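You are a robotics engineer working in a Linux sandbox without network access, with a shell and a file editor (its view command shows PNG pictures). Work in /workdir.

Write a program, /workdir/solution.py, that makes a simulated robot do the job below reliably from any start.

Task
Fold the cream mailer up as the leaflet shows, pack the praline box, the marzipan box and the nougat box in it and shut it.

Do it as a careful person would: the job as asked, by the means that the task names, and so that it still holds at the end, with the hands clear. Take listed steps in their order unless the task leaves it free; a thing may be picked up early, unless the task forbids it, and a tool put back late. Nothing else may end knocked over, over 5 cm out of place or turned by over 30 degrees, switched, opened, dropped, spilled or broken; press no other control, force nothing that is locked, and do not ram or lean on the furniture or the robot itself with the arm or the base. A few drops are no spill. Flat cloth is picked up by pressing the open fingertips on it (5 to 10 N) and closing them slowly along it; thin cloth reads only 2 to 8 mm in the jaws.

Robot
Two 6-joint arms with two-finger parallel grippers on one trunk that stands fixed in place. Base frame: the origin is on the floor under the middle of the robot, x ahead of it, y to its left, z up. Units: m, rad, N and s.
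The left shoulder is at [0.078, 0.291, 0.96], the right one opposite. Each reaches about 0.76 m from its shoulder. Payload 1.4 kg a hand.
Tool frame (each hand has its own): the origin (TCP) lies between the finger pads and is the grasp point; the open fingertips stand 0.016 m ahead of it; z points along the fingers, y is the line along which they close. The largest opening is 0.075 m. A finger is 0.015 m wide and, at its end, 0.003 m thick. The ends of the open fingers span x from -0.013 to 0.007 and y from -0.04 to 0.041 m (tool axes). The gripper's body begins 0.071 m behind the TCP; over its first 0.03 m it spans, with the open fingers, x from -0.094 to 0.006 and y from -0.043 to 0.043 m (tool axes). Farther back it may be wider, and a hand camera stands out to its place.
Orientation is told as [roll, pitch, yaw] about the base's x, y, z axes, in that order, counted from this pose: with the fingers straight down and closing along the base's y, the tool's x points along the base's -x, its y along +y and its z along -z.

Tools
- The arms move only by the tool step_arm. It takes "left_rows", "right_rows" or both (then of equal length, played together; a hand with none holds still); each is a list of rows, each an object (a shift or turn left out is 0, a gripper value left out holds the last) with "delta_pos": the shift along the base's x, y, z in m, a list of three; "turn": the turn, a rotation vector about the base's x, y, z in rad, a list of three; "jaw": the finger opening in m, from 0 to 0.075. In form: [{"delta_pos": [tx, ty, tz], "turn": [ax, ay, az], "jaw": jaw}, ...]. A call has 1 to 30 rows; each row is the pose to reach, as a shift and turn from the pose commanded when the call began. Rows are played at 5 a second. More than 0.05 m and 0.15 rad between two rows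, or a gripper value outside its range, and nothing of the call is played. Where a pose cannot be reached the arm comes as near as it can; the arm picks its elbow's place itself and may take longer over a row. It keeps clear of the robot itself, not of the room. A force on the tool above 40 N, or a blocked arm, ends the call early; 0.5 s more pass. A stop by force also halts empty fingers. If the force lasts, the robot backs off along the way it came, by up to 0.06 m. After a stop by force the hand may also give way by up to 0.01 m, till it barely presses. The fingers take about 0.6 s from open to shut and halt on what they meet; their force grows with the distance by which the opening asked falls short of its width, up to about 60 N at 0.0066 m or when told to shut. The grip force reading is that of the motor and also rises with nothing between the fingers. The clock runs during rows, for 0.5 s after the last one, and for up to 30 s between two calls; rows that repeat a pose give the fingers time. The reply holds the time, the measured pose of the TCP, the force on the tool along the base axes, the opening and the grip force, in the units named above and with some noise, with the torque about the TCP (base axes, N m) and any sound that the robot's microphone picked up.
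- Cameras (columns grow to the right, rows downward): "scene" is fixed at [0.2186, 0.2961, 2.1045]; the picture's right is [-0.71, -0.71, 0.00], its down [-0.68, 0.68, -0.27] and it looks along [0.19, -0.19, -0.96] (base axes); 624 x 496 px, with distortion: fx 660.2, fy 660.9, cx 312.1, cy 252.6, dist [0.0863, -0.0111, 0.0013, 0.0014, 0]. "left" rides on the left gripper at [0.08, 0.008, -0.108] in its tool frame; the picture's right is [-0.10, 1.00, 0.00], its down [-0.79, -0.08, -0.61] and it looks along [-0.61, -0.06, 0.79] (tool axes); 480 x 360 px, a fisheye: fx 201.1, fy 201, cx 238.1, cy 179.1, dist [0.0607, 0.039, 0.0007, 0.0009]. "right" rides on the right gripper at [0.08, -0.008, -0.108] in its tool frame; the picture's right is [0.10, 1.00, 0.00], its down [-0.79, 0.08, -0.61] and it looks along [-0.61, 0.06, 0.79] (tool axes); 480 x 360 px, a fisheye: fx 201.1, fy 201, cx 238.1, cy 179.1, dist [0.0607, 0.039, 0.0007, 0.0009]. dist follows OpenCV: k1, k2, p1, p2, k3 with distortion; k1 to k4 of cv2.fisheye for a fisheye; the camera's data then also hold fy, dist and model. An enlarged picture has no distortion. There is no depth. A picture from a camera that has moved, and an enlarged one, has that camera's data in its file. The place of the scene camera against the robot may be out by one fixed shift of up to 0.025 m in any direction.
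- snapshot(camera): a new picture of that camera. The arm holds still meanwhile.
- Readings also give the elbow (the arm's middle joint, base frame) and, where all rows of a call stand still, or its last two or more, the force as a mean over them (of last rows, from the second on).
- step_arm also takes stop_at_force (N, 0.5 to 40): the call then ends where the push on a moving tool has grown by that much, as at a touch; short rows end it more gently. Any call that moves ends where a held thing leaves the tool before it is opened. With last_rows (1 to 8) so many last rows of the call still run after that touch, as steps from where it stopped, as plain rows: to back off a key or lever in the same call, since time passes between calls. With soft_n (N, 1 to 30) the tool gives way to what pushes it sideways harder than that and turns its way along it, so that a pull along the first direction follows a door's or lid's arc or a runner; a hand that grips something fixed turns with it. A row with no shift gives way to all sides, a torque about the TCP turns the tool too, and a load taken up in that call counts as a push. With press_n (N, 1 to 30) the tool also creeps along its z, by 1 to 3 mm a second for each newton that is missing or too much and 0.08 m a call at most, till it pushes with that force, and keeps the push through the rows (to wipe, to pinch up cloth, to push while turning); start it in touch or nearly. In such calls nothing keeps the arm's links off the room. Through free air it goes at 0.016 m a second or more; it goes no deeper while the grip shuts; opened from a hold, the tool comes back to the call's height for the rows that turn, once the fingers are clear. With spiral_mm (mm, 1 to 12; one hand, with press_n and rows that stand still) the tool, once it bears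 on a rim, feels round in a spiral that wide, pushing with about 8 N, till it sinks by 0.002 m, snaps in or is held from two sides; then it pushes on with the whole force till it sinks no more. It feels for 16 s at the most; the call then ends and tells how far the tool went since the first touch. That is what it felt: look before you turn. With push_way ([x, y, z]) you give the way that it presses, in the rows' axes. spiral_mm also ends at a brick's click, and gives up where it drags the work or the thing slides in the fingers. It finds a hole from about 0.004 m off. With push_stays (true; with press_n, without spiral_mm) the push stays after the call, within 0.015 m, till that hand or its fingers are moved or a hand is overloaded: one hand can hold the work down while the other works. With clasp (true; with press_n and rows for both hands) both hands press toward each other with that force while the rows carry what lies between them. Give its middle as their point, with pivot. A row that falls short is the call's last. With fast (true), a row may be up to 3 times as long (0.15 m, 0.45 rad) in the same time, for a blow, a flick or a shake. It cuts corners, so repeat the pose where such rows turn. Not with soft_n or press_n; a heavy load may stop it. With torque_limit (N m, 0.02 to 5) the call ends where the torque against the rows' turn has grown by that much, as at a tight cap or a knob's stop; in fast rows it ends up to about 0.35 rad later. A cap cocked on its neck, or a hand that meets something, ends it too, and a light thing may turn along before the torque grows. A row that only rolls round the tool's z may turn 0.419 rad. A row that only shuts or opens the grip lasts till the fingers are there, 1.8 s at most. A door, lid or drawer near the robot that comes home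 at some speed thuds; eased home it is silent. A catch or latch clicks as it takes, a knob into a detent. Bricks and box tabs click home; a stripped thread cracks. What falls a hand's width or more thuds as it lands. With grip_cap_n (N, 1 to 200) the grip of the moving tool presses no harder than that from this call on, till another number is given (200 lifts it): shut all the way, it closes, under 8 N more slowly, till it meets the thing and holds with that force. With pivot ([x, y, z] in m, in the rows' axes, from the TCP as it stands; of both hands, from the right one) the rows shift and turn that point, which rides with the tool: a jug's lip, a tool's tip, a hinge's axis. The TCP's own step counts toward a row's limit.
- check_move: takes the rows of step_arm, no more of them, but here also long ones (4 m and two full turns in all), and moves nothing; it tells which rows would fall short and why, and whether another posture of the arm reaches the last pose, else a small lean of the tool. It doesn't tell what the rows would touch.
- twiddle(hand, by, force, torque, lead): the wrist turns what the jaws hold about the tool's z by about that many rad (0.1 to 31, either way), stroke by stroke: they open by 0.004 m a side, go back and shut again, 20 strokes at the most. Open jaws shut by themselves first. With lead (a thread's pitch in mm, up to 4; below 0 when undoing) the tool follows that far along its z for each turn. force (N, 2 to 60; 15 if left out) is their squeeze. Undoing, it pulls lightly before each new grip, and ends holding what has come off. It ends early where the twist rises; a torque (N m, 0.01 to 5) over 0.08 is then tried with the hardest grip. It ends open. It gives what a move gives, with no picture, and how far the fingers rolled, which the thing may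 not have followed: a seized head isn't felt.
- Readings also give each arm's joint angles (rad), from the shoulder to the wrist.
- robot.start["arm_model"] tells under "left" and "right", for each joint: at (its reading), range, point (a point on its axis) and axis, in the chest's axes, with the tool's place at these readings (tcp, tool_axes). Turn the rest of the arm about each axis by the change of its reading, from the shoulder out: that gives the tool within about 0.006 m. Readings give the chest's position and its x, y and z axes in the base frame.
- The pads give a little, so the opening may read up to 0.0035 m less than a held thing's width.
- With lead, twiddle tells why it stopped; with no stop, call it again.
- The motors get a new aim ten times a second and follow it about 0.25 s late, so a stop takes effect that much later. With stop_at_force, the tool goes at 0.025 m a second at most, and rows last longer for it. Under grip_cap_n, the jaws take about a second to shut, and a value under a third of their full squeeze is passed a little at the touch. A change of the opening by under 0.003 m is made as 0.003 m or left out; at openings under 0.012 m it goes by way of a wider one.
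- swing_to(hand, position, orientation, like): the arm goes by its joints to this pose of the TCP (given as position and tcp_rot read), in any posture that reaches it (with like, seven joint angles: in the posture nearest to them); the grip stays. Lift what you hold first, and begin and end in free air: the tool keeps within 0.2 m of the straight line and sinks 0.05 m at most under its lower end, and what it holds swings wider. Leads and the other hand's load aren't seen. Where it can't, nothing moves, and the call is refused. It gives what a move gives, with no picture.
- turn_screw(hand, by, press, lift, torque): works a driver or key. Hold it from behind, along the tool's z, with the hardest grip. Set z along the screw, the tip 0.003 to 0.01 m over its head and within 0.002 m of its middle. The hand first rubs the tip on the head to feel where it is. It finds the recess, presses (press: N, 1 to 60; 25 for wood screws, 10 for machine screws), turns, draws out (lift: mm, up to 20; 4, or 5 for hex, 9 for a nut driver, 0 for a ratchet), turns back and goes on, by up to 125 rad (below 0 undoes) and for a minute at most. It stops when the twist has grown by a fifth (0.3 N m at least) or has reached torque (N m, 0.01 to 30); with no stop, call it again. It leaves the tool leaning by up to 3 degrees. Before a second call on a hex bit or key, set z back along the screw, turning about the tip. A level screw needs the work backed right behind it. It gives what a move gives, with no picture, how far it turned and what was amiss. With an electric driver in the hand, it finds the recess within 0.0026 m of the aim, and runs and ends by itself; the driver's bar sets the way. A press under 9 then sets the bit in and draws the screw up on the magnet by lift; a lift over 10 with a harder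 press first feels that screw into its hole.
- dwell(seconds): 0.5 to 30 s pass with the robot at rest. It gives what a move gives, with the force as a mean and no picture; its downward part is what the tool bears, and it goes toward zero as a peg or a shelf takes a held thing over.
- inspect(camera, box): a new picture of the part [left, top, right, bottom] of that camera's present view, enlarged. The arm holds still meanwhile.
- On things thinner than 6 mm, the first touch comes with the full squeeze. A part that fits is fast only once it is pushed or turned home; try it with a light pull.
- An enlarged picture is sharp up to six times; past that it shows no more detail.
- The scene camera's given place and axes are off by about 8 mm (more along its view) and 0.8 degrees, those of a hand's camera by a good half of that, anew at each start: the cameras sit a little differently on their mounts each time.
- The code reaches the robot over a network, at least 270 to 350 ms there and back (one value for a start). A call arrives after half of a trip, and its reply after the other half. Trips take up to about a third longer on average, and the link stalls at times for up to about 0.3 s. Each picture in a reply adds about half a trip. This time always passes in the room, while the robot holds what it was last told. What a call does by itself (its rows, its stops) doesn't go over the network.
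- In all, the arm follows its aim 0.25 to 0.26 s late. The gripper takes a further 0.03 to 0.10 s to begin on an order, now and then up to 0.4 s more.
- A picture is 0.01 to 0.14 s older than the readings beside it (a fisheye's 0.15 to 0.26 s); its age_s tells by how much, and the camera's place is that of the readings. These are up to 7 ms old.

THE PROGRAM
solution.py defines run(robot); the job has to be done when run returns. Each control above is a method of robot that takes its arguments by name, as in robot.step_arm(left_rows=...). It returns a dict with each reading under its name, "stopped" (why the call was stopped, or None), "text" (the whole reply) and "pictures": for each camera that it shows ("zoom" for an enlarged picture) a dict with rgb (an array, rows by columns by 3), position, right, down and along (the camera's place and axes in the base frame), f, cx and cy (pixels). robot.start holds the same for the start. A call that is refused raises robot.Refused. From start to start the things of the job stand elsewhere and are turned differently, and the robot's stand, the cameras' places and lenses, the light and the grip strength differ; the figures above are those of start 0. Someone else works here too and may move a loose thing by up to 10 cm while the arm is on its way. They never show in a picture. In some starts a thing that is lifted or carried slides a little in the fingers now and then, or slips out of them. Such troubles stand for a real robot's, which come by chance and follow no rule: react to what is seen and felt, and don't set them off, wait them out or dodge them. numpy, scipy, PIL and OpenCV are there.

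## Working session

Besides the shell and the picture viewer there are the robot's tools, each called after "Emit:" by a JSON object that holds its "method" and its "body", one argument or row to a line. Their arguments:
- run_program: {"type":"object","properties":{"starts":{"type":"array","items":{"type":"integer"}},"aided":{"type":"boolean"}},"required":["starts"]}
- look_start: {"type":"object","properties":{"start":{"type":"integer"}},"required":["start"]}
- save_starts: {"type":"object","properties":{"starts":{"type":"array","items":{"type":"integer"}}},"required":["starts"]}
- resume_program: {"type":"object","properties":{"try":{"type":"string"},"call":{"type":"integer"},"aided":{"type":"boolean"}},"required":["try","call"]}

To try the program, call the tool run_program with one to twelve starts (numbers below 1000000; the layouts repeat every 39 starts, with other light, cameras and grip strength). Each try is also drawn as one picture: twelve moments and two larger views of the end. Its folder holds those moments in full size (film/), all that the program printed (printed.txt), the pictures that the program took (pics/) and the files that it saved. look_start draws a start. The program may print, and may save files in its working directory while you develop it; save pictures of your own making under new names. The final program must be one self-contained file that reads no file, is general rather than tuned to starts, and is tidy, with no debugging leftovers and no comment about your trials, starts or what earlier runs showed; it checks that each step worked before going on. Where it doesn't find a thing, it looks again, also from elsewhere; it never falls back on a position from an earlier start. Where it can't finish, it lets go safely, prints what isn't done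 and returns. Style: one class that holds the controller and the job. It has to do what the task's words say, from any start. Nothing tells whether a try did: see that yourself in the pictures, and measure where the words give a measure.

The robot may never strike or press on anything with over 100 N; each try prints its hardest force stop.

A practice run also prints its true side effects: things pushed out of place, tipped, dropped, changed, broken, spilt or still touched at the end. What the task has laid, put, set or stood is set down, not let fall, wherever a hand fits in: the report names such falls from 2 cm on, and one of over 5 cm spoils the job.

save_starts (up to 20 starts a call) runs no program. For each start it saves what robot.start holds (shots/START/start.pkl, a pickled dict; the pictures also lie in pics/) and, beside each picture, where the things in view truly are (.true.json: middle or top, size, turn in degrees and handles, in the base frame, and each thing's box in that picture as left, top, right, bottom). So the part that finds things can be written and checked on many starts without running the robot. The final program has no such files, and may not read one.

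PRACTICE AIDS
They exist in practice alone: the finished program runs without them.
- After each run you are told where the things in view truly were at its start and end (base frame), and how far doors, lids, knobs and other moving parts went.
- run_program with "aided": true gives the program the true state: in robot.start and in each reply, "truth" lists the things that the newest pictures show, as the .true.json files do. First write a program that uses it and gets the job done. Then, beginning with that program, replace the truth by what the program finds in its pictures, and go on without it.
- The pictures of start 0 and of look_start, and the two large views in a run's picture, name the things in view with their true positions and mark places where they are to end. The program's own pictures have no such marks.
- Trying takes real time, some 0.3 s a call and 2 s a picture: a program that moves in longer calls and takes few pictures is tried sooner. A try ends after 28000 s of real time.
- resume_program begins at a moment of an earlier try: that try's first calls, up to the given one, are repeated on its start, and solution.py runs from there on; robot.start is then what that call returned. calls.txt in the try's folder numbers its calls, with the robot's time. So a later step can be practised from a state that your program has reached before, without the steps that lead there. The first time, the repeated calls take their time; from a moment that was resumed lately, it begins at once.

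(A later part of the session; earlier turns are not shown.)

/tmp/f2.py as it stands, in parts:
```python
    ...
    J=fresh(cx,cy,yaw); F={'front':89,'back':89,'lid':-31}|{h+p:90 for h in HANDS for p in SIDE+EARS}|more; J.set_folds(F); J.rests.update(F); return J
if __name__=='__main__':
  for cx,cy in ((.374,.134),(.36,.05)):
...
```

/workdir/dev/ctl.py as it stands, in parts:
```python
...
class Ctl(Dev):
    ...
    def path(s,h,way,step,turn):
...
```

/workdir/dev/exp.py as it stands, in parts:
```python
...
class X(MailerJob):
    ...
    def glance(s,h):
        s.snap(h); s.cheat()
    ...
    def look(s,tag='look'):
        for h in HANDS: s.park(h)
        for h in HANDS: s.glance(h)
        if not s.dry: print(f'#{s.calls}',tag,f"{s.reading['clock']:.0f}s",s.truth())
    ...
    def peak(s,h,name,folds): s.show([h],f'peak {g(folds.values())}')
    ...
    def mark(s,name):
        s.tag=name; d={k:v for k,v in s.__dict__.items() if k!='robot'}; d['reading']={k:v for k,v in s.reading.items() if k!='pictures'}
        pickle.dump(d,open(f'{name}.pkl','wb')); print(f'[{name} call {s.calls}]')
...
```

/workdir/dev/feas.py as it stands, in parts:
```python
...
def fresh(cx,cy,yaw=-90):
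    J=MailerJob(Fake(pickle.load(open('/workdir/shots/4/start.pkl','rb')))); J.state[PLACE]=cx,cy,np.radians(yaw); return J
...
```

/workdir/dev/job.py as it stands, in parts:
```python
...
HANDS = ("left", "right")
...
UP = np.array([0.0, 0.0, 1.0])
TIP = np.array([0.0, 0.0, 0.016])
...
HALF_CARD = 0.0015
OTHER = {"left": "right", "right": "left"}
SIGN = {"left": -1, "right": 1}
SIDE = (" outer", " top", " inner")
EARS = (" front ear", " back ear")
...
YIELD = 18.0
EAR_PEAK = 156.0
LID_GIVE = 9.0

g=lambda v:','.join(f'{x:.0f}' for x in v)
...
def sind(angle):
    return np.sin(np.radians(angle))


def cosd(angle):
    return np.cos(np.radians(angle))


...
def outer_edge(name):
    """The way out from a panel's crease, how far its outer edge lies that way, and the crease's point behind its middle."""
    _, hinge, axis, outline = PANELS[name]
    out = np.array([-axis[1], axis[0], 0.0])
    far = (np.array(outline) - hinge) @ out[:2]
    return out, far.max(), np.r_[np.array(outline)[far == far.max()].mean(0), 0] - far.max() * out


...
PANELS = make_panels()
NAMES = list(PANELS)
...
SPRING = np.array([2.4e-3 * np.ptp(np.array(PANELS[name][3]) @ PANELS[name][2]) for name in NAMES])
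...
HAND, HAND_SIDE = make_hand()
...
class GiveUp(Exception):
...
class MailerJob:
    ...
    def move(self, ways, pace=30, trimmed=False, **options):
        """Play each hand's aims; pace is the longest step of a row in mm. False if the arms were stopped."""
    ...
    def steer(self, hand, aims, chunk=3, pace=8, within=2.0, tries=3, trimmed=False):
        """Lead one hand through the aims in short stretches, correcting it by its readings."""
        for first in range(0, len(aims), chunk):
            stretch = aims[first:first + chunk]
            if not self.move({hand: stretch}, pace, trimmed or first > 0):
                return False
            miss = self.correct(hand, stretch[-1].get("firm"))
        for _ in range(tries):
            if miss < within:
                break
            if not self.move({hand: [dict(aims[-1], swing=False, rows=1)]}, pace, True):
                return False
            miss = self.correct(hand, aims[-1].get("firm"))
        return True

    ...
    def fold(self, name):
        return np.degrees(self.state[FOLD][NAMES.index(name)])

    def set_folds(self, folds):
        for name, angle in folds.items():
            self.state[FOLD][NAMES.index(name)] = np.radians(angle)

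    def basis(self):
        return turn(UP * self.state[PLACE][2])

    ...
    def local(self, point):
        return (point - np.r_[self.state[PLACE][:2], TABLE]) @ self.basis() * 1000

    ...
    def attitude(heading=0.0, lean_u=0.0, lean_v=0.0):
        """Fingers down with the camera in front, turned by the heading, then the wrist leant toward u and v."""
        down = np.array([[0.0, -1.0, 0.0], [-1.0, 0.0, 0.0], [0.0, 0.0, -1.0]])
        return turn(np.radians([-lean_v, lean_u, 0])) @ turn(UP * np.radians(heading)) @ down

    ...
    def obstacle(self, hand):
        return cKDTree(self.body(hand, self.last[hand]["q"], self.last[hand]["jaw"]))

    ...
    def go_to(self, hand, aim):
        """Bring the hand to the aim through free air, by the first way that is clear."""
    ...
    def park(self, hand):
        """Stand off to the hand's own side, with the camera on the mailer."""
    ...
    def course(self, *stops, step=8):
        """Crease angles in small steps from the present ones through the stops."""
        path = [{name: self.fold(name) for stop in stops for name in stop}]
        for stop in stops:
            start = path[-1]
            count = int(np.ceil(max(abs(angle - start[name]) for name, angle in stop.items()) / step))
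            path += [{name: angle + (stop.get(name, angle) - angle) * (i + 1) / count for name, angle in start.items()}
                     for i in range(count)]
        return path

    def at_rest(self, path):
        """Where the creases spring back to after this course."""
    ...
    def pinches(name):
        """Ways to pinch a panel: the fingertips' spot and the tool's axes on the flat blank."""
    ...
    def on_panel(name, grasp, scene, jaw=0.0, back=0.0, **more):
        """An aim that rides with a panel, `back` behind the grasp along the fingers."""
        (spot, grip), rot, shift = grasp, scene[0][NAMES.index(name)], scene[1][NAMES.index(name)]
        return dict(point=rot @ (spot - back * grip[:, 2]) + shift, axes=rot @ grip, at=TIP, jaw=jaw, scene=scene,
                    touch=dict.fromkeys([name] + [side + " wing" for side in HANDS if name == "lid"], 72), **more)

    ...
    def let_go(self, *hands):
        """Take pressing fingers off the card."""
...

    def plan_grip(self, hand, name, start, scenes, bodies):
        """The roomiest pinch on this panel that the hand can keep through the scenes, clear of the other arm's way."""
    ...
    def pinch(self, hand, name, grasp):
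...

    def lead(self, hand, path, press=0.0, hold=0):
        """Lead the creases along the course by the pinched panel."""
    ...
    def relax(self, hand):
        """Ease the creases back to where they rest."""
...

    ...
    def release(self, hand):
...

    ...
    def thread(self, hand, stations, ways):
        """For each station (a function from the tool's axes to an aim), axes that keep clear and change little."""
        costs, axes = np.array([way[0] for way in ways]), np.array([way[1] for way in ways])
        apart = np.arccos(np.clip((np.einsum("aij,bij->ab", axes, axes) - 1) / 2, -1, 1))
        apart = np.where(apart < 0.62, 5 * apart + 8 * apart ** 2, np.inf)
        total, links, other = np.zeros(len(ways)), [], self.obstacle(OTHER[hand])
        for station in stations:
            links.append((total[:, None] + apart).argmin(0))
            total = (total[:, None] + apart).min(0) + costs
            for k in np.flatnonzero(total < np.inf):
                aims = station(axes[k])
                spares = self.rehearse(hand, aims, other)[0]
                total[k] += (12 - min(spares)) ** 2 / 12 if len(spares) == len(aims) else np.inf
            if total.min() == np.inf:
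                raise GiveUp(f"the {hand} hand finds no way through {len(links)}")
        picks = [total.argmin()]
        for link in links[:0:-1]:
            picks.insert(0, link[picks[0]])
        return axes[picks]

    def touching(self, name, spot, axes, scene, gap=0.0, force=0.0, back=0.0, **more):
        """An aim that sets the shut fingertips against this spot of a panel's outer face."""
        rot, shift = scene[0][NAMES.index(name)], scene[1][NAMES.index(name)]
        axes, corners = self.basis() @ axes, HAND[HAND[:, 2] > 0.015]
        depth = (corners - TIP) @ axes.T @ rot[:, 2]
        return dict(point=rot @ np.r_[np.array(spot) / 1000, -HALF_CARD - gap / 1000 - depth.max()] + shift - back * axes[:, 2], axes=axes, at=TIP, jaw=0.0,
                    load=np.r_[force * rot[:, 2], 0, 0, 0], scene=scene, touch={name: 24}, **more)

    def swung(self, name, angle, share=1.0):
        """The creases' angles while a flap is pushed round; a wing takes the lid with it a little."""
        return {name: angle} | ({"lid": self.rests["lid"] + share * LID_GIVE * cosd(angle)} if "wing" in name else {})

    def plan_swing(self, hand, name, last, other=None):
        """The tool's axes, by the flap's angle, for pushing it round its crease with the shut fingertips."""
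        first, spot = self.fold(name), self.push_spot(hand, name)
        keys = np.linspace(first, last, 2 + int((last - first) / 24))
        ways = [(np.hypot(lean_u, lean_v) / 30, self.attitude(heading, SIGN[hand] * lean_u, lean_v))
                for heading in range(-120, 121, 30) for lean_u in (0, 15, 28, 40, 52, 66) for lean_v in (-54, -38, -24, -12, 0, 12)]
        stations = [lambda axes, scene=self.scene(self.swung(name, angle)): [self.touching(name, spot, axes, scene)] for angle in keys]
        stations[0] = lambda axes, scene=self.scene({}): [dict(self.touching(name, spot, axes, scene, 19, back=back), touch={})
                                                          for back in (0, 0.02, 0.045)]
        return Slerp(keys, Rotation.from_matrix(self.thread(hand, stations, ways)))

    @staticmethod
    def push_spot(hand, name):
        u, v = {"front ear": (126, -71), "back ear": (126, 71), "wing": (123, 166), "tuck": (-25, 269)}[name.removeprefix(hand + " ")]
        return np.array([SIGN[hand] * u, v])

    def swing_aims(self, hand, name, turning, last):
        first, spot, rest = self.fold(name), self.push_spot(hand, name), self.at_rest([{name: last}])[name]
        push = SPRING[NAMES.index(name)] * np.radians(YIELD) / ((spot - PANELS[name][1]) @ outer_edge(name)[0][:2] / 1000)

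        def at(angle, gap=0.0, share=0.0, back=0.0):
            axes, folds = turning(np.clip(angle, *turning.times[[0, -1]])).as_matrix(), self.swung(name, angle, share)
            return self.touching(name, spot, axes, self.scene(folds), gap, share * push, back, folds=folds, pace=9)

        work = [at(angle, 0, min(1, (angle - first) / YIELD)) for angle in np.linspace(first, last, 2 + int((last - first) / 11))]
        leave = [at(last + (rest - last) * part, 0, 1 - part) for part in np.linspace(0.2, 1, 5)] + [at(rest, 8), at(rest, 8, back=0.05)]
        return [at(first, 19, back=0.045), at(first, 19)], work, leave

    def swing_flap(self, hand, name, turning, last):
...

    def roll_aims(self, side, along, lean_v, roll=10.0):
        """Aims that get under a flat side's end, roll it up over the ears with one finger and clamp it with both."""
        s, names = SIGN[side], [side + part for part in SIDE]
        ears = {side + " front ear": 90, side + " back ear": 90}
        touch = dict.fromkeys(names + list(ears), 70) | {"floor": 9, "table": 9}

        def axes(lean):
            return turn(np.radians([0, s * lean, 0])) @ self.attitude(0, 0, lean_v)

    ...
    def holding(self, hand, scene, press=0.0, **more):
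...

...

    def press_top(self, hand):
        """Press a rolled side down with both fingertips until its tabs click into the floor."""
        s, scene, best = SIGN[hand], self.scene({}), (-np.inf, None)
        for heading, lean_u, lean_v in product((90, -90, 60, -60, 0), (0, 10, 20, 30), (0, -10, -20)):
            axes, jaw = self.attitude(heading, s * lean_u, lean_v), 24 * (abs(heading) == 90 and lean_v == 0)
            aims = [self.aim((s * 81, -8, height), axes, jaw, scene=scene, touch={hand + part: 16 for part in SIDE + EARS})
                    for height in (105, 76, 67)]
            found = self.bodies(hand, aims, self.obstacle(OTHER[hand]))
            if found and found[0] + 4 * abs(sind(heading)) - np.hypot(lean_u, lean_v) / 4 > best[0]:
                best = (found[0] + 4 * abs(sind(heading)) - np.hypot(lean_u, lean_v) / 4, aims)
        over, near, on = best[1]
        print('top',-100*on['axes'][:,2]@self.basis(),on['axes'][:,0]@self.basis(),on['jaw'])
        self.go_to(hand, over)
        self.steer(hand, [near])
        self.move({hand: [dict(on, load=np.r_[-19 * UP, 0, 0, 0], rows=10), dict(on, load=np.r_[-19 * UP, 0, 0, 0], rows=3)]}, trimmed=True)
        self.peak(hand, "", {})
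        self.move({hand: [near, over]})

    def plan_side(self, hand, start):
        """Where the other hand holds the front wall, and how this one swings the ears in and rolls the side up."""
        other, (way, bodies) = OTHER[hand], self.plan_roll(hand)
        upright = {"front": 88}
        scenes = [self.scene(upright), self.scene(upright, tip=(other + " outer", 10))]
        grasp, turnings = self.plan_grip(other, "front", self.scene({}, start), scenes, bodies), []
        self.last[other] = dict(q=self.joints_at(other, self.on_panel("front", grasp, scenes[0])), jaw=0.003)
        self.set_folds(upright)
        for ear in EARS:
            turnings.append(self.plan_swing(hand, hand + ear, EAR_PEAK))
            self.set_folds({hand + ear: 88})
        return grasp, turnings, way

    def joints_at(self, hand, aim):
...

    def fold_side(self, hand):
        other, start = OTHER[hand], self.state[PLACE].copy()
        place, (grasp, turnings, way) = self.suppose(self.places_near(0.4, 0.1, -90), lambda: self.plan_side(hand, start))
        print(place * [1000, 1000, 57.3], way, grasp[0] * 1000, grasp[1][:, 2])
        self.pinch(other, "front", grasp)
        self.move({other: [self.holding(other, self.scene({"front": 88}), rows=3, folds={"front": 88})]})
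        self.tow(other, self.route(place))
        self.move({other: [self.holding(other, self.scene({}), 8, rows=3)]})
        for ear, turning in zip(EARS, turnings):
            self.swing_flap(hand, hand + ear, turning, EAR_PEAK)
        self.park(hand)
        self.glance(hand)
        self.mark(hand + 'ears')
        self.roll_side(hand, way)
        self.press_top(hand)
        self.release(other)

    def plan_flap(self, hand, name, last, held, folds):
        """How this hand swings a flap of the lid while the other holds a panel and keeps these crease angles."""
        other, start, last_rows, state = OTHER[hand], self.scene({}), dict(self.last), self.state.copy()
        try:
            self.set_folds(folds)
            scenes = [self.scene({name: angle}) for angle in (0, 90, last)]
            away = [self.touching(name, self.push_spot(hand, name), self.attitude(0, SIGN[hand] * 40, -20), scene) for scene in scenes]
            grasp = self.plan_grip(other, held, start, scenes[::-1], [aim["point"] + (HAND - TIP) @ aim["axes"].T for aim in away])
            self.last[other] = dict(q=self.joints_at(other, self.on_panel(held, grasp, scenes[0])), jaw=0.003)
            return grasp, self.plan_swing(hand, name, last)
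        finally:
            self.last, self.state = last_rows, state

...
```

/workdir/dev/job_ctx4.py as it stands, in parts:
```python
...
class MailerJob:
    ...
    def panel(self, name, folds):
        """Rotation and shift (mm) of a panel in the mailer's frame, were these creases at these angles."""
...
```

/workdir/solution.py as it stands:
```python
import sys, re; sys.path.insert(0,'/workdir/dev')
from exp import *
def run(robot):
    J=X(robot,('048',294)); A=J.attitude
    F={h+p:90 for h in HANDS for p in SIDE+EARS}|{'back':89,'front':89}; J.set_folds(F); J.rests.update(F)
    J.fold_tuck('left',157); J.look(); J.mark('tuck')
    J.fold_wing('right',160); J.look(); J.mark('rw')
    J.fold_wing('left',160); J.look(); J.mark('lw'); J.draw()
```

```bash
cd /workdir; cat runs/021_start12/solution.py; echo ------; cat runs/039_start12/solution.py; echo -----; cat runs/040_start12/solution.py; echo -----; cat runs/041_start12/solution.py; echo ----; cat runs/050_start12/printed.txt | cut -c1-260; cat runs/036_start12/solution.py
```

```text
import sys, re; sys.path.insert(0,'/workdir/dev')
from exp import *
def cal(J):
    A=J.attitude
    J.go(base([0.35,0.2,0.96],0,0,swing=True),base([0.3,-0.35,0.98],swing=True),quiet=True,free=True)
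    V=[J.snap('left')]; sc,J.state[PLACE]=J.search_blank(V[0])
    x,y,_=J.state[PLACE]
    for p,yaw,pitch,roll in(((0.03,0.03,0.85),-45,0,-10),((0.02,0,0.82),0,-25,15),((0.0,-0.03,0.84),30,5,0)):
        J.go(base(np.array(p)+[x,y,0],yaw,pitch,roll,swing=True),quiet=True,free=True); V.append(J.snap('left'))
    o=[J.seat_camera('left',V)]+[J.track([v],(24,16,10,6,4,2.5,2)) for v in V]
    J.go(J.aim((-60,0,90),A(-80,-10,-20),swing=True),quiet=True,free=True); o.append(J.track([J.snap('left')]))
    J.go(J.aim((-170,0,120),A(0,-10,-10),swing=True),quiet=True,free=True)
    V=[]
    for p,ax in(((90,0,110),A(0,20,-15)),((90,-20,80),A(80,20,-15)),((110,70,70),A(0,50,-15)),((130,60,60),A(10,15,-20))):
        J.go(right=J.aim(p,ax,75,swing=True),quiet=True,free=True); V.append(J.snap('right'))
    o+=[J.seat_camera('right',V)]+[J.track([v],(24,16,10,6,4,2.5,2)) for v in V]
    print(np.round(o,2)*100,J.state[PLACE]*[1000,1000,57.3],J.truth(),J.lag['left']*1000,J.lag['right']*1000)
def run(robot):
    J=X(robot); A=J.attitude
    cal(J); J.mark('cal')
    come,work,leave=J.edge_lift((85,82),(1,0),52.2,A(0,16,-28),65,'right back ear',6,1.5)
    H=A(-60,-20,-5)
    J.go([J.aim((-35,82,60),H,0,swing=True)]+J.hold("left",(-35,82),H),come,tag='hold')
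    J.go(right=work[:2],tag='edge'); J.st('right',work[2:8],tries=0); J.st('right',work[8:],trimmed=True); J.go(right=leave)
    J.use_truth(); J.snap('right')
    H=A(-88,-10,-24); G=A(0,56,-10)
    J.go([J.aim((-35,82,40)),J.aim((-10,-3,40),H)]+J.hold('left',(-10,-3),H),[J.aim((165,92,50),G,0)],tag='floor'); J.snap('left'); J.snap('right')
    J.mark('ear')
    J.st('right',[J.aim((140,92,9),pace=10)],'low'); J.go(right=J.aim((98,92,4),pace=6),tag='under',trimmed=True); J.snap('right')
    def way(b0,b1):
        W=[]
        for b in np.arange(b0+5,b1+1,5):
            rot,shift=J.panel('back',{'back':b})
            p=rot@(np.interp(b,(0,10,30),(98,92,77)),np.interp(b,(30,60),(92,96)),np.interp(b,(0,10,30,90),(3,0,-9,-8)))+shift
            W.append(J.aim(p,A(0,np.interp(b,(20,60),(56,74)),-10),force=rot@(0,0,3.5),folds={'back':b}))
        return W
    for b0,b1 in((0,15),(15,35),(35,60),(60,90)):
        J.st('right',way(b0,b1),str(b1),tries=0,trimmed=b0>0); J.zoom((60,80,50),150); J.snap('left')
    J.go(right=[dict(a,load=np.zeros(6)) for a in way(50,80)[::-1]]+[J.aim((170,95,60),folds={'back':68})],tag='back'); J.snap('right')
    P=A(20,25,-45)
    J.go(right=[J.aim((170,0,80),P),J.aim((115,-10,70))],tag='front'); J.use_truth(); J.snap('right'); J.zoom((60,80,50),150)
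    J.mark('wall')
    W=[J.on_panel('right back ear',np.array([124,84,4.]),np.eye(3),{'right back ear':e}) for e in(75,60,45,30,15,0,-15,-28)]
    for w in W: del w['axes']
    W[0]['folds']=W[1]['folds']={}
    J.st('right',W[:6],'flat'); J.st('right',W[6:],'neg',trimmed=True); J.draw(); J.zoom((60,80,50),150); J.snap('right')
    J.go(right=[J.aim((135,20,50),folds={'right back ear':0}),J.aim((190,40,70),A(0,60,-15)),J.aim((160,95,45),A(0,70,-10))],tag='round'); J.snap('right')
    J.st('right',way(50,110),'over',chunk=4); J.draw(); J.zoom((60,80,50),150); J.snap('left')
    J.go(right=[dict(a,load=np.zeros(6)) for a in way(70,100)[::-1]]+[J.aim((170,85,60),folds={'back':88})],tag='back')
    J.go(right=J.aim((170,0,120),A(0,25,-15),30),tag='rest'); J.use_truth(); J.snap('right'); J.zoom((40,80,60),200)
    J.mark('back')
------
import sys, re; sys.path.insert(0,'/workdir/dev')
from exp import *
def run(robot):
    J=X(robot,('037',55)); A=J.attitude; E='right wing'; J.cheat(); c,yaw,_=J.blocks[1]; J.blocks[1:2]=[(c,yaw,np.array([.12,.07,.008])),(c,yaw,np.array([.098,.038,.029]))]
    ax=J.within_reach('right',(100,181,30),A(0,10,-14),.2); ax2=J.within_reach('right',(50,181,30),A(0,14,-10),.2); W=J.tip_up_aims(E,ax2); print(g(-100*ax[:,2]),g(-100*ax2[:,2]))
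    B=[J.body('right',J.reach('right',a['point']-a['axes']@a['at'],a['axes'],J.chain['right']['rest']),.05) for a in W]
    H=J.find_hold('left',B,[J.scene({})],[(-50,181),(-35,181),(-65,181)],'lid'); print(J.local(H['point']),np.degrees(np.arccos(-H['axes'][2,2])))
    J.press('left',H,18); J.go_to('right',J.by_flap(E,ax,63,25)); J.track([J.snap('right')]); J.offset=J.state[PLACE]-J.true_place()
    for push in(8,9,7):
        J.move({'left':[dict(H,load=np.r_[-18*UP,0,0,0])]})
        J.lift_by_edge('right',E,ax,push); J.glance('right'); print(J.truth())
        if J.dry or J.fold(E)>14: break
    else: return
    W=J.tip_up_aims(E,ax2,-6); J.st('right',W[:2],'low'); J.go(None,W[2:5],trimmed=True,tag='up'); J.go(None,W[5:],quiet=True)
    if J.dry: J.set_folds({E:44}); J.rests[E]=44
    J.let_go('left'); J.look(); J.mark('wing')
    path=J.course({'back':35,'lid':0,E:25},{'back':70,E:5},{'back':100,E:0},{'back':162,'lid':-62,E:-15},step=6)
    p=J.plan_bend(['right'],E,path,least=22); print(desc(J,E,p))
    if not p: return
    h,gr,H,path=p
    J.press('left',H,12); J.pinch(h,E,gr); J.show(); J.mark('pinched')
    for i in range(0,len(path),4):
        ok=J.lead(h,path[i:i+4],5); J.show([h],g(path[i:i+4][-1].values())+' ff '+g(J.last[h]['load'][:3]@J.basis())); J.snap('left')
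        if not ok: return
    J.draw(); J.zoom((0,40,50),200)
    J.release(h); J.let_go('left'); J.look(); J.mark('back')
-----
import sys, re; sys.path.insert(0,'/workdir/dev')
from exp import *
def run(robot):
    J=X(robot,('039',79)); A=J.attitude; E='right wing'; J.cheat()
    ax2=J.within_reach('right',(50,181,30),A(0,14,-10),.2); come,work,leave=J.push_over(E,ax2,92)
    B=[J.body('right',J.reach('right',a['point']-a['axes']@a['at'],a['axes'],J.chain['right']['rest']),.05) for a in work]
    H=J.find_hold('left',B,[J.scene({})],[(-50,181),(-35,181),(-65,181)],'lid'); print(J.local(H['point']),np.degrees(np.arccos(-H['axes'][2,2])))
    J.press('left',H,14); J.go_to('right',come[0]); J.st('right',come,'low'); J.go(None,work[:4],trimmed=True,tag='up'); J.go(None,work[4:],trimmed=True,tag='up'); J.go(None,leave,quiet=True)
    J.rests[E]=J.fold(E)
    J.let_go('left'); J.look(); J.mark('wing')
    path=J.course({'back':35,'lid':0,E:25},{'back':70,E:5},{'back':100,E:0},{'back':162,'lid':-62,E:-15},step=6)
    p=J.plan_bend(['right'],E,path,least=22); print(desc(J,E,p))
    if not p: return
    h,gr,H,path=p
    J.press('left',H,12); J.pinch(h,E,gr); J.show(); J.mark('pinched')
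    for i in range(0,len(path),4):
        ok=J.lead(h,path[i:i+4],5); J.show([h],g(path[i:i+4][-1].values())+' ff '+g(J.last[h]['load'][:3]@J.basis())); J.snap('left')
        if not ok: return
    J.draw(); J.zoom((0,40,50),200)
    J.release(h); J.let_go('left'); J.look(); J.mark('back')
-----
import sys, re; sys.path.insert(0,'/workdir/dev')
from exp import *
def run(robot):
    J=X(robot,('040',118)); A=J.attitude
    J.rests.update({'back':88,'lid':-32,'right wing':0,'right back ear':-38,'left back ear':-38})
    J.relax('right'); J.set_folds({'right back ear':-38,'left back ear':-38}); J.let_go('left'); J.park('left')
    J.tow('right',np.linspace(J.state[PLACE],[.42,.2,np.radians(-92)],8)); J.show(['right'],'towed'); J.glance('left'); J.mark('towed')
    J.crease_front('right',75); J.release('right'); J.look(); J.track([J.snap(h) for h in HANDS]); J.offset=J.state[PLACE]-J.true_place(); print(J.offset*1000); J.mark('creased')
    J.push_front(158); J.look(); J.mark('front'); J.draw()
----
[ 68. 169.   0.] [-1. -0. -0.]
tuck ['-0,-21,98/87,-49', '-0,-21,98/87,-49', '-0,-21,98/87,-49', '-0,-21,98/87,-49', '-0,-21,98/87,-49', '-0,-21,98/87,-49', '-0,-21,98/87,-49', '-0,-41,91/87,-46']
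#307 peak 73 827s l=25,49,204 e=0,16,11 r=4 F=0.4,-4.4,-2.4 w=0   | 371,130,-88 FW=89 RFE=90? ROW=90 LFE=90? RWT=93 RIW=87 LOW=90? BW=91 RBE=90? LWT=82 LBE=90? LIW=98 L=-8 TF=30
#312 peak 157 836s l=24,39,127 e=-1,-4,-2 r=1 F=-0.3,2.0,3.3 w=0   | 399,131,-95 FW=89 RFE=90? ROW=90 LFE=90? RWT=93 RIW=87 LOW=90? BW=91 RBE=90? LWT=82 LBE=90? LIW=98 L=-10 TF=137
#319 look 858s 389,131,-92 FW=89 RFE=90? ROW=90 LFE=90? RWT=93 RIW=87 LOW=90 BW=91? RBE=90? LWT=82 LBE=90? LIW=98 L=-21 TF=81
[tuck call 319]
[ -26.2 -106.     0. ] [0.8 0.6 0. ]
right wing ['91,0,41/-35,-50', '91,0,41/-35,-50', '91,0,41/-35,-50', '78,-18,60/-58,-57', '62,-37,69/-74,-58', '62,-37,69/-74,-58', '62,-37,69/-74,-58', '60,-57,57/-78,-58']
#334 peak 75,-19 898s r=98,31,124 e=3,3,-1 r=1 F=-6.2,1.6,-1.9 w=0   | 387,131,-92 FW=90 RFE=90? ROW=90 LFE=90 RWT=93 RIW=87 LOW=90 BW=91? RBE=90? LWT=82 LBE=90 LIW=98 L=-18 RLW=72 TF=81?
#338 peak 160,-30 906s r=36,60,116 e=1,1,-0 r=0 F=-7.3,4.5,-5.3 w=0   | 387,131,-92 FW=90 RFE=90? ROW=90? LFE=90 RWT=93 RIW=87? LOW=90 BW=89 RBE=90? LWT=82 LBE=90 LIW=98 L=-33 RLW=159 TF=81
#344 look 923s 387,131,-92 FW=90 RFE=90? ROW=90 LFE=90? RWT=93 RIW=87 LOW=90 BW=89? RBE=90? LWT=82 LBE=90? LIW=98 L=-26 RLW=90 TF=81
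[rw call 344]
[  26.2 -106.     0. ] [-0.8  0.6  0. ]
left wing ['-91,-16,39/41,-11', '-91,-16,39/41,-11', '-91,-16,39/41,-11', '-78,-18,60/62,-9', '-62,-37,69/77,-14', '-62,-37,69/77,-14', '-62,-37,69/77,-14', '-62,-37,69/77,-14']
#358 peak 75,-24 962s l=-99,41,131 e=-3,5,5 r=1 F=2.7,-1.5,-0.5 w=0   | 391,130,-93 tilt2 FW=91 RFE=90 ROW=90 LFE=90? RWT=93 RIW=87 LOW=90 BW=91? RBE=90 LWT=82 LBE=90? LIW=98? LLW=30 RLW=90 TF=81?
#363 peak 160,-35 972s l=-48,80,122 e=-13,13,6 r=3 F=13.3,-6.4,-7.3 w=0   | 404,115,-101 FW=91 RFE=90 ROW=90 LFE=90? RWT=93 RIW=87 LOW=90? BW=91? RBE=90 LWT=82 LBE=90? LIW=98? L=4 LLW=61 RLW=90 TF=80
#369 look 990s 390,130,-91 FW=90 RFE=90? ROW=90 LFE=90? RWT=93 RIW=87 LOW=90 BW=91? RBE=90? LWT=82 LBE=90? LIW=98 L=-7 LLW=33 RLW=90 TF=81
[lw call 369]
import sys, re; sys.path.insert(0,'/workdir/dev')
from exp import *
def run(robot):
    J=X(robot,'/workdir/runs/021_start12/cal.pkl'); A=J.attitude; E='right back ear'; J.cheat()
    J.table_edge=0.29; J.blocks=[PLATFORM,(np.array([.607,-.161,.72]),np.radians(-102),np.array([.12,.07,.03])),(np.array([.8,.19,.72]),np.radians(15),np.array([.04,.21,.3]))]
    goal=np.array([.35,.2,np.radians(-105)])
    for i in range(3):
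        R=J.route(goal); err=(R[-1]-R[0])*[1000,1000,57.3]; print('to go',g(err),len(R))
        if np.hypot(*err[:2])<10 and abs(err[2])<4: break
        J.slide(R); J.look()
    J.mark('placed')
    ax=J.within_reach('right',(140,84,0),A(0,14,-10)); W=J.tip_up_aims(E,ax)
    B=[J.body('right',J.reach('right',a['point']-a['axes']@a['at'],a['axes'],J.chain['right']['rest']),.05) for a in W]
    H=J.find_hold('left',B,[J.scene({})],[(-60,84),(-40,84),(-72,84)],'back'); print(J.local(H['point']),np.degrees(np.arccos(-H['axes'][2,2])))
    J.press('left',H,18); J.go_to('right',J.by_ear(E,ax,59,25)); J.glance('right')
    J.lift_by_edge('right',E,ax,8); J.glance('right'); print(J.truth())
    if not J.dry and J.fold(E)<14: return
    W=J.tip_up_aims(E,ax,2); J.st('right',W[:2],'low'); J.go(W and None,W[2:5],trimmed=True,tag='up'); J.go(None,W[5:],quiet=True)
    if J.dry: J.set_folds({E:43}); J.rests[E]=43
    J.let_go('left'); J.look(); J.mark('ear')
    for i in range(3):
        p=J.fold('back')>20 and J.plan_bend(['right'],'right wing',J.course({'back':100,'lid':0},{'back':162,'lid':-62},step=6))
        if p: break
        p=J.plan_bend(['right'],E,J.course({'back':90,E:min(J.fold(E),35)},step=6),least=8); print(desc(J,E,p))
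        if not p: return
        J.bend(E,p,2,3); J.look(); J.mark(f's{i}')
    print(desc(J,'right wing',p))
    h,gr,H,path=p
    J.press('left',H,12); J.pinch(h,'right wing',gr); J.show(); J.mark('wing')
    path=J.course({'back':100,'lid':0},{'back':162,'lid':-62},step=6)
    for i in range(0,len(path),4):
        J.lead(h,path[i:i+4],5); J.show([h],g(path[i:i+4][-1].values())+' ff '+g(J.last[h]['load'][:3]@J.basis())); J.snap('left')
    J.draw(); J.zoom((0,40,50),200)
    J.release(h); J.let_go('left'); J.look(); J.mark('back')
```

```bash
cd /workdir
python3 - <<'E'
import re
p='/workdir/dev/job.py'; s=open(p).read()
def rep(a,b,n=1):
    global s
    assert s.count(a)>=1,a
    s=s.replace(a,b) if n==0 else s.replace(a,b,n)
rep("LID_GIVE = 9.0\n","WING_PEAK = 165.0\n")
rep('''            if not self.move({hand: stretch}, pace, trimmed or first > 0):
                return False
            miss''','''            partner = {OTHER[hand]: [aim["partner"] for aim in stretch]} if "partner" in stretch[0] else {}
            if not self.move({hand: stretch} | partner, pace, trimmed or first > 0):
                return False
            miss''')
rep('''total[k] += (12 - min(spares)) ** 2 / 12 if''','''total[k] += (12 - min(spares)) ** 2 / 12 + aims[0]["cost"] if''')
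a=s.index("    def touching("); b=s.index("    def roll_aims(")
s=s[:a]+'''    def touching(self, name, spot, axes, scene, gap=0.0, force=0.0, back=0.0, **more):
        """An aim that sets the shut fingertips against this spot of a panel's outer face; it costs if their flanks touch first."""
        rot, shift, axes = scene[0][NAMES.index(name)], scene[1][NAMES.index(name)], self.basis() @ axes
        depth = (HAND - TIP) @ axes.T @ rot[:, 2]
        tip, flank = depth[HAND[:, 2] > 0.015].max(), depth[HAND[:, 2] > 0.004].max()
        return dict(point=rot @ np.r_[np.array(spot) / 1000, -HALF_CARD - gap / 1000 - tip] + shift - back * axes[:, 2], axes=axes, at=TIP,
                    jaw=0.0, load=np.r_[force * rot[:, 2], 0, 0, 0], scene=scene, touch={name: 24}, cost=2000 * (flank - tip), **more)

    def plan_swing(self, hand, name, last):
        """The tool's axes, by the flap's angle, for pushing it round its crease with the shut fingertips."""
        first, spot = self.fold(name), self.push_spot(hand, name)
        keys = np.linspace(first, last, 2 + int((last - first) / 24))
        ways = [(np.hypot(lean_u, lean_v) / 30, self.attitude(heading, SIGN[hand] * lean_u, lean_v))
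                for heading in range(-120, 121, 30) for lean_u in (0, 15, 28, 40, 52, 66) for lean_v in (-54, -38, -24, -12, 0, 12)]
        stations = [lambda axes, scene=self.scene({name: angle}): [self.touching(name, spot, axes, scene)] for angle in keys]
        stations[0] = lambda axes, scene=self.scene({}): [dict(self.touching(name, spot, axes, scene, 19, back=back), touch={})
                                                          for back in (0, 0.02, 0.045)]
        return Slerp(keys, Rotation.from_matrix(self.thread(hand, stations, ways)))

    @staticmethod
    def push_spot(hand, name):
        u, v = {"front ear": (126, -71), "back ear": (126, 71), "wing": (123, 170), "tuck": (-25, 269)}[name.removeprefix(hand + " ")]
        return np.array([SIGN[hand] * u, v])

    def swing_aims(self, hand, name, turning, last):
        first, spot, rest = self.fold(name), self.push_spot(hand, name), self.at_rest([{name: last}])[name]
        push = SPRING[NAMES.index(name)] * np.radians(YIELD) / ((spot - PANELS[name][1]) @ outer_edge(name)[0][:2] / 1000)
        hold = self.holding(OTHER[hand], self.scene({}), 6)

        def at(angle, gap=0.0, share=0.0, back=0.0):
            axes = turning(np.clip(angle, *turning.times[[0, -1]])).as_matrix()
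            aim = self.touching(name, spot, axes, self.scene({name: angle}), gap, share * push, back, folds={name: angle}, pace=9)
            force = aim["load"][:3]
            return dict(aim, partner=dict(hold, load=hold["load"] - np.r_[force, np.cross(aim["point"] - hold["point"], force)]))

        work = [at(angle, 0, min(1, (angle - first) / YIELD)) for angle in np.linspace(first, last, 2 + int((last - first) / 11))]
        leave = [at(last + (rest - last) * part, 0, 1 - part) for part in np.linspace(0.2, 1, 5)] + [at(rest, 8), at(rest, 8, back=0.05)]
        return [at(first, 19, back=0.045), at(first, 19)], work, leave

    def swing_flap(self, hand, name, turning, last):
        print(name,[g(-100*R[:,2])+'/'+g(100*R[:2,0]) for R in turning(turning.times).as_matrix()][::2])
        self.go_to(hand, self.swing_aims(hand, name, turning, last)[0][0])
        self.glance(hand)
        come, work, leave = self.swing_aims(hand, name, turning, last)
        self.steer(hand, come)
        for i in range(0,len(work),8):
            self.steer(hand, work[i:i+8], chunk=4, trimmed=True, tries=3*(i+8>=len(work)))
            self.peak(hand, name, work[i:i+8][-1]['folds'])
        self.rests.update(self.at_rest([{name: last}]))
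        self.move({hand: leave, OTHER[hand]: [aim["partner"] for aim in leave]})

'''+s[b:]
a=s.index("    def press_top("); b=s.index("    def plan_side(")
s=s[:a]+'''    def find_top(self, hand, u, v, scenes, bodies):
        """The aim for both fingertips on the top of this hand's side wall, clear of the other arm's way."""
        s, other, best = SIGN[hand], cKDTree(np.concatenate(bodies + [self.obstacle(OTHER[hand]).data])), (-np.inf, None)
        for heading, lean_u, lean_v in product((90, -90, 60, -60, 0), (0, 10, 20, 30), (0, -10, -20)):
            aim = self.aim((s * u, v, 67), self.attitude(heading, s * lean_u, lean_v), 24 * (abs(heading) == 90 and lean_v == 0),
                           scene=scenes[0], touch={hand + part: 16 for part in SIDE + EARS + (" wing",)} | {"lid": 8})
            found = self.bodies(hand, [dict(aim, scene=scene) for scene in scenes] + [dict(aim, point=aim["point"] + 0.04 * UP)], other)
            if found and found[0] + 4 * abs(sind(heading)) - np.hypot(lean_u, lean_v) / 4 > best[0]:
                best = (found[0] + 4 * abs(sind(heading)) - np.hypot(lean_u, lean_v) / 4, aim)
        return best[1]

    def press_top(self, hand, aim, force):
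        print('top',-100*aim['axes'][:,2]@self.basis(),aim['axes'][:,0]@self.basis(),aim['jaw'])
        self.go_to(hand, dict(aim, point=aim["point"] + 0.04 * UP))
        self.steer(hand, [dict(aim, point=aim["point"] + 0.009 * UP)])
        aim = dict(aim, load=np.r_[-force * UP, 0, 0, 0])
        self.move({hand: [dict(aim, rows=10), dict(aim, rows=3)]}, trimmed=True)
        self.peak(hand, "", {})

'''+s[b:]
rep('''        self.press_top(hand)
''','''        self.press_top(hand, self.find_top(hand, 81, -8, [self.scene({})], []), 19)
        self.let_go(hand)
''')
a=s.index("    def plan_flap(")
s=s[:a]+'''    def plan_flaps(self, hand, flaps, held, lid):
        """How this hand swings these flaps over while the other keeps the lid at this angle by a pinch on a panel."""
        other, start, last_rows, state = OTHER[hand], self.scene({}), dict(self.last), self.state.copy()
        try:
            self.set_folds({"lid": lid})
            scenes = [(name, self.scene({name: angle})) for name, last in flaps.items() for angle in (0, 90, last)]
            away = [self.touching(name, self.push_spot(hand, name), self.attitude(0, SIGN[hand] * 50, -20), scene) for name, scene in scenes]
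            grasp = self.plan_grip(other, held, start, [scene for _, scene in scenes], [aim["point"] + (HAND - TIP) @ aim["axes"].T for aim in away])
            self.last[other] = dict(q=self.joints_at(other, self.on_panel(held, grasp, self.scene({}))), jaw=0.003)
            turnings = {}
            for name, last in flaps.items():
                turnings[name] = self.plan_swing(hand, name, last)
                self.set_folds({name: 88})
            return grasp, turnings
        finally:
            self.last, self.state = last_rows, state

    def fold_flaps(self, hand, flaps, held, lid):
        other = OTHER[hand]
        grasp, turnings = self.plan_flaps(hand, flaps, held, lid)
        print(grasp[0] * 1000, grasp[1][:, 2])
        self.pinch(other, held, grasp)
        self.lead(other, self.course({"lid": lid}), 4)
        for name, last in flaps.items():
            self.swing_flap(hand, name, turnings[name], last)
        self.relax(other)
        self.release(other)

    def shut_aims(self, u, heading, lean_u):
        """Aims that straddle the lid's corner, draw it forward, squeeze the tuck in, lower it behind the front wall and press."""
        first, rest, k = self.fold("lid"), self.fold("tuck"), NAMES.index("lid")

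        def at(lid, tuck, lean, jaw=None, push=2.0, gap=0.0, up=0.0, **more):
            folds = {"lid": lid, "tuck": tuck}
            scene, axes = self.scene(folds), self.attitude(heading, lean_u, -lean)
            jaw = jaw or 70 * cosd(tuck / 2) + 3 * sind(tuck / 2)
            tip = self.local(scene[0][k] @ (u / 1000, 0.1862, -HALF_CARD) + scene[1][k]) + (0, gap, up)
            return self.aim(tip, axes, jaw, push * scene[0][k][:, 2] @ self.basis(), at=(0, np.sign(axes[1, 1]) * jaw / 2, 16),
                            scene=scene, touch={"lid": 60, "tuck": 60}, folds=folds, pace=7, **more)

        gap = 7 + 35 * sind(max(0, -first))
        come = [at(first, rest, 0, 75, 0, gap, up) for up in (75, 0)]
        draw = [at(lid, rest, 0, 75, 2 * min(1, (lid - first) / YIELD)) for lid in np.linspace(max(first, 0), 46, 7)]
        squeeze = [at(46, tuck, tuck / 2 - 44, rows=2) for tuck in np.linspace(rest, 120, 6)]
        lower = [at(lid, 120, lid - 30) for lid in (51, 56, 61, 66)]
        press = [at(lid, tuck, lean, jaw, 3, rows=3) for lid, tuck, lean, jaw in (
            (67, 106, 22, 52), (69, 102, 8, 68), (75, 97, 0, 72), (82, 93, 0, 72), (90, 90, 0, 72))]
        return come, draw, squeeze, lower, press

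    def plan_shut(self):
        found = []
        for hand, u, heading, lean_u in product(HANDS, (10, 30, 45), (90, -90), (0, 8, 16)):
            way = (SIGN[hand] * u, heading, SIGN[hand] * lean_u)
            aims = sum(self.shut_aims(*way), [])[::2]
            clear = self.bodies(hand, aims)
            if clear:
                found.append((clear[0] - u / 15 - lean_u / 3, hand, way, clear[1], [aim["scene"] for aim in aims[::2]]))
        for _, hand, way, bodies, scenes in sorted(found, key=lambda way: -way[0]):
            hold = self.find_top(OTHER[hand], 88, 0, scenes, bodies)
            if hold:
                return hand, way, hold
        raise GiveUp("the hands find no way to shut the lid")

    def shut(self):
        hand, way, hold = self.plan_shut()
        print('shut', hand, way)
        self.press_top(OTHER[hand], hold, 10)
        self.go_to(hand, self.shut_aims(*way)[0][0])
        self.glance(hand)
        stages = self.shut_aims(*way)
        for aims in stages:
            self.steer(hand, aims, trimmed=aims is not stages[0], tries=3 * (aims is stages[0]))
            self.peak(hand, "", aims[-1]["folds"])
        self.move({hand: [dict(stages[-1][-1], load=np.r_[-15 * UP, 0, 0, 0], rows=8)]}, trimmed=True)
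        self.peak(hand, "", {})
        self.let_go(*HANDS)
'''
open(p,'w').write(s)
E
cat > solution.py <<'E'
import sys, re; sys.path.insert(0,'/workdir/dev')
from exp import *
def run(robot):
    J=X(robot,('048',294)); A=J.attitude
    F={h+p:90 for h in HANDS for p in SIDE+EARS}|{'back':89,'front':89}; J.set_folds(F); J.rests.update(F)
    J.fold_flaps('left',{'tuck':157,'left wing':WING_PEAK},'lid',5); J.look(); J.mark('tuck')
    J.fold_flaps('right',{'right wing':WING_PEAK},'tuck',0); J.look(); J.mark('rw')
    J.shut(); J.draw(); J.look(); J.mark('shut')
E
time python3 dev/dry.py 12
```

```text
[ 68. 169.   0.] [-1.  -0.2 -0. ]
tuck ['-47,-0,88/76,-50', '-0,-0,100/87,-50', '-0,0,100/87,-50', '-0,-41,91/87,-46']
left wing ['-64,-0,77/66,-50', '-79,-0,62/53,-50', '-79,-0,62/53,-50', '-76,-35,54/62,-17']
[tuck] 88sTraceback (most recent call last):
  File "/workdir/dev/dry.py", line 90, in <module>
    runpy.run_path('/workdir/solution.py')['run'](F); print('dry time',round(F.clock))
    ~~~~~~~~~~~~~~~~~~~~~~~~~~~~~~~~~~~~~~~~~~~~~^^^
  File "/workdir/solution.py", line 7, in run
    J.fold_flaps('right',{'right wing':WING_PEAK},'tuck',0); J.look(); J.mark('rw')
    ~~~~~~~~~~~~^^^^^^^^^^^^^^^^^^^^^^^^^^^^^^^^^^^^^^^^^^^
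  File "/workdir/dev/job.py", line 1405, in fold_flaps
    grasp, turnings = self.plan_flaps(hand, flaps, held, lid)
                      ~~~~~~~~~~~~~~~^^^^^^^^^^^^^^^^^^^^^^^^
  File "/workdir/dev/job.py", line 1393, in plan_flaps
    grasp = self.plan_grip(other, held, start, [scene for _, scene in scenes], [aim["point"] + (HAND - TIP) @ aim["axes"].T for aim in away])
  File "/workdir/dev/job.py", line 870, in plan_grip
    raise GiveUp(f"the {hand} hand cannot take the {name}")
job.GiveUp: the left hand cannot take the tuck

real	0m17.052s
user	0m16.804s
sys	0m0.167s
```

```bash
cd /workdir; cat /tmp/f2.py | head -20; cat dev/feas.py; cat > /tmp/f9.py <<'E'
import sys; sys.path.insert(0,'/workdir/dev')
from feas import *
def erected(cx,cy,yaw,**folds):
    J=fresh(cx,cy); J.state[PLACE][2]=np.radians(yaw)
    F={h+p:90 for h in HANDS for p in SIDE+EARS}|{'back':89,'front':89}|{k.replace('_',' '):v for k,v in folds.items()}; J.set_folds(F); J.rests.update(F); return J
if __name__=='__main__':
  for cx,cy in((.38,.13),(.42,.1),(.42,.0)):
    for lid in(-35,-25,-15,0):
        J=erected(cx,cy,-90,lid=lid,tuck=85,left_wing=90); o=[]
        for gr in J.pinches('tuck'):
            f=J.bodies('left',[J.on_panel('tuck',gr,J.scene({}),OPEN,b) for b in(0,.022,.045)])
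            if f: o.append((round(f[0]),g(gr[0][:2]*1000),g(gr[1][:2,2]*100)))
        print(cx,cy,lid,len(o),sorted(o)[::-1][:3])
E
python3 /tmp/f9.py
```

```text
import sys; sys.path.insert(0,'/workdir/dev')
from feas import *
def erected(cx,cy,yaw=-90,**more):
    J=fresh(cx,cy,yaw); F={'front':89,'back':89,'lid':-31}|{h+p:90 for h in HANDS for p in SIDE+EARS}|more; J.set_folds(F); J.rests.update(F); return J
if __name__=='__main__':
  for cx,cy in ((.374,.134),(.36,.05)):
    J=erected(cx,cy)
    for stops in (({'lid':-20,'tuck':40},{'lid':-45,'tuck':100},{'lid':-60,'tuck':165}),({'lid':-31,'tuck':165},)):
      path=J.course(*stops,step=8)
      for h in HANDS:
        for k,(hand,gr,p,b,sc) in enumerate(J.plan_pinch([h],'tuck',path,least=12)):
            print(cx,cy,h,gr[0]*1000,gr[1][:,2],gr[1][:,0],p[-1], J.why(h,J.on_panel('tuck',gr,J.scene(path[min(len(p),len(path)-1)]),0.003)) if 0 else why(J,h,J.on_panel('tuck',gr,J.scene(path[min(len(p),len(path)-1)]),0.003)))
            if k>0: break
import sys; sys.path.insert(0,'/workdir/dev')
import dry
from dry import *
def fresh(cx,cy,yaw=-90):
    J=MailerJob(Fake(pickle.load(open('/workdir/shots/4/start.pkl','rb')))); J.state[PLACE]=cx,cy,np.radians(yaw); return J
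def joints(J,h,aims):
    lim=J.chain[h]['limits']; wide=lim.copy(); wide[3]=-4,4; wide[5]=-5,5; wide[4]=0.11,3.03; J.chain[h]['limits']=wide
    q=J.chain[h]['rest']; axes=None; Q=[]
    for a in aims:
        axes=a.get('axes',axes); p=a['point']-axes@a['at']
        for guess in (q,J.chain[h]['rest'],J.chain[h]['rest']+[0,0,0,-1,0,1.5],J.chain[h]['rest']+[0,0,0,0,0,-1.5]):
            r,miss=J.inverse(h,p,axes,guess); r[[3,5]]=(r[[3,5]]+np.pi)%(2*np.pi)-np.pi
            if miss<1e-3: break
        q=r; Q.append(np.r_[np.degrees(q),miss*1000])
    J.chain[h]['limits']=lim; return np.array(Q)
def margin(J,h,aims):
    Q=joints(J,h,aims); lim=np.degrees(J.chain[h]['limits']); d=np.minimum(Q[:,:6]-lim[:,0],lim[:,1]-Q[:,:6]); d[:,2]-=9; d[Q[:,6]>1,2]=-Q[Q[:,6]>1,6]
    i,j=np.unravel_index(d.argmin(),d.shape); low=xm=1e9; axes=None
    for a in aims:
        axes=a.get('axes',axes); p=a['point']-axes@a['at']; C=cloud(a.get('jaw',0.003)*1000); W=p+C@axes.T; low=min(low,(W[C[:,2]<-.006,2].min()-TABLE)*1000); xm=min(xm,W[:,0].min())
    return f'{d.min():.0f}(j{j}@{i}) t{low:.0f} x{xm:.2f}'
0.38 0.13 -35 87 [(12, '7,268', '79,-61'), (12, '7,263', '-50,-87'), (12, '53,259', '-50,-87')]
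0.38 0.13 -25 87 [(12, '7,263', '-50,-87'), (12, '53,259', '-50,-87'), (12, '50,260', '-38,-92')]
0.38 0.13 -15 37 [(12, '5,262', '-38,-92'), (12, '47,261', '-26,-97'), (12, '44,260', '-13,-99')]
0.38 0.13 0 7 [(9, '22,260', '-13,-99'), (7, '44,260', '-13,-99'), (3, '41,260', '0,-100')]
0.42 0.1 -35 85 [(12, '7,268', '79,-61'), (12, '7,263', '-50,-87'), (12, '50,260', '-38,-92')]
0.42 0.1 -25 86 [(12, '7,268', '79,-61'), (12, '7,263', '-50,-87'), (12, '53,259', '-50,-87')]
0.42 0.1 -15 85 [(12, '50,260', '-38,-92'), (12, '5,262', '-38,-92'), (12, '47,261', '-26,-97')]
0.42 0.1 0 20 [(12, '22,260', '-13,-99'), (12, '1,261', '-13,-99'), (11, '44,260', '-13,-99')]
0.42 0.0 -35 66 [(12, '7,268', '79,-61'), (12, '47,261', '-26,-97'), (12, '44,260', '-13,-99')]
0.42 0.0 -25 71 [(12, '7,268', '79,-61'), (12, '5,262', '-38,-92'), (12, '47,261', '-26,-97')]
0.42 0.0 -15 76 [(12, '7,268', '79,-61'), (12, '47,261', '-26,-97'), (12, '44,260', '-13,-99')]
0.42 0.0 0 30 [(12, '41,261', '26,-97'), (12, '41,260', '13,-99'), (12, '41,260', '0,-100')]
```

```bash
cd /workdir; python3 - <<'E'
p='/workdir/dev/job.py'; s=open(p).read()
def rep(a,b,n=1):
    global s
    assert s.count(a)>=1,a
    s=s.replace(a,b) if n==0 else s.replace(a,b,n)
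rep("def plan_flaps(self, hand, flaps, held, lid):","def plan_flaps(self, hand, flaps, held, lid, after):")
rep("grasp = self.plan_grip(other, held, start, [scene for _, scene in scenes], [","grasp = self.plan_grip(other, held, start, [scene for _, scene in scenes] + [self.scene({\"lid\": after})], [")
rep("def fold_flaps(self, hand, flaps, held, lid):","def fold_flaps(self, hand, flaps, held, lid, after):")
rep("self.plan_flaps(hand, flaps, held, lid)","self.plan_flaps(hand, flaps, held, lid, after)")
rep('''            self.swing_flap(hand, name, turnings[name], last)
        self.relax(other)''','''            self.swing_flap(hand, name, turnings[name], last)
        self.park(hand)
        self.lead(other, self.course({"lid": after}), 4)
        self.relax(other)''')
rep("count = int(np.ceil(max(abs(angle - start[name]) for name, angle in stop.items()) / step))","count = 1 + int(max(abs(angle - start[name]) for name, angle in stop.items()) / step)")
open(p,'w').write(s)
E
cat > solution.py <<'E'
import sys, re; sys.path.insert(0,'/workdir/dev')
from exp import *
def run(robot):
    J=X(robot,('048',294)); A=J.attitude
    F={h+p:90 for h in HANDS for p in SIDE+EARS}|{'back':89,'front':89}; J.set_folds(F); J.rests.update(F)
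    J.fold_flaps('left',{'tuck':157,'left wing':WING_PEAK},'lid',5,-46); J.look(); J.mark('tuck')
    J.fold_flaps('right',{'right wing':WING_PEAK},'tuck',J.fold('lid'),J.fold('lid')); J.look(); J.mark('rw')
    J.shut(); J.draw(); J.look(); J.mark('shut')
E
time python3 dev/dry.py 12
```

```text
[ 68. 169.   0.] [-1.  -0.2 -0. ]
tuck ['-47,-0,88/76,-50', '-0,-0,100/87,-50', '-0,0,100/87,-50', '-0,-41,91/87,-46']
left wing ['-64,-0,77/66,-50', '-79,-0,62/53,-50', '-79,-0,62/53,-50', '-76,-35,54/62,-17']
[tuck] 95s
[-33.8 270.3   0. ] [ 0.9 -0.5  0. ]
right wing ['91,16,39/-30,-40', '91,16,39/-30,-40', '64,-19,75/-70,-55', '60,-57,57/-78,-58']
[rw] 152s
shut left (-45, -90, 0)
top [ 49.  -32.6  80.8] [-0.1 -0.9 -0.3] 0.0
[shut] 209s
dry time 209
real	0m29.371s
user	0m29.223s
sys	0m0.120s
```

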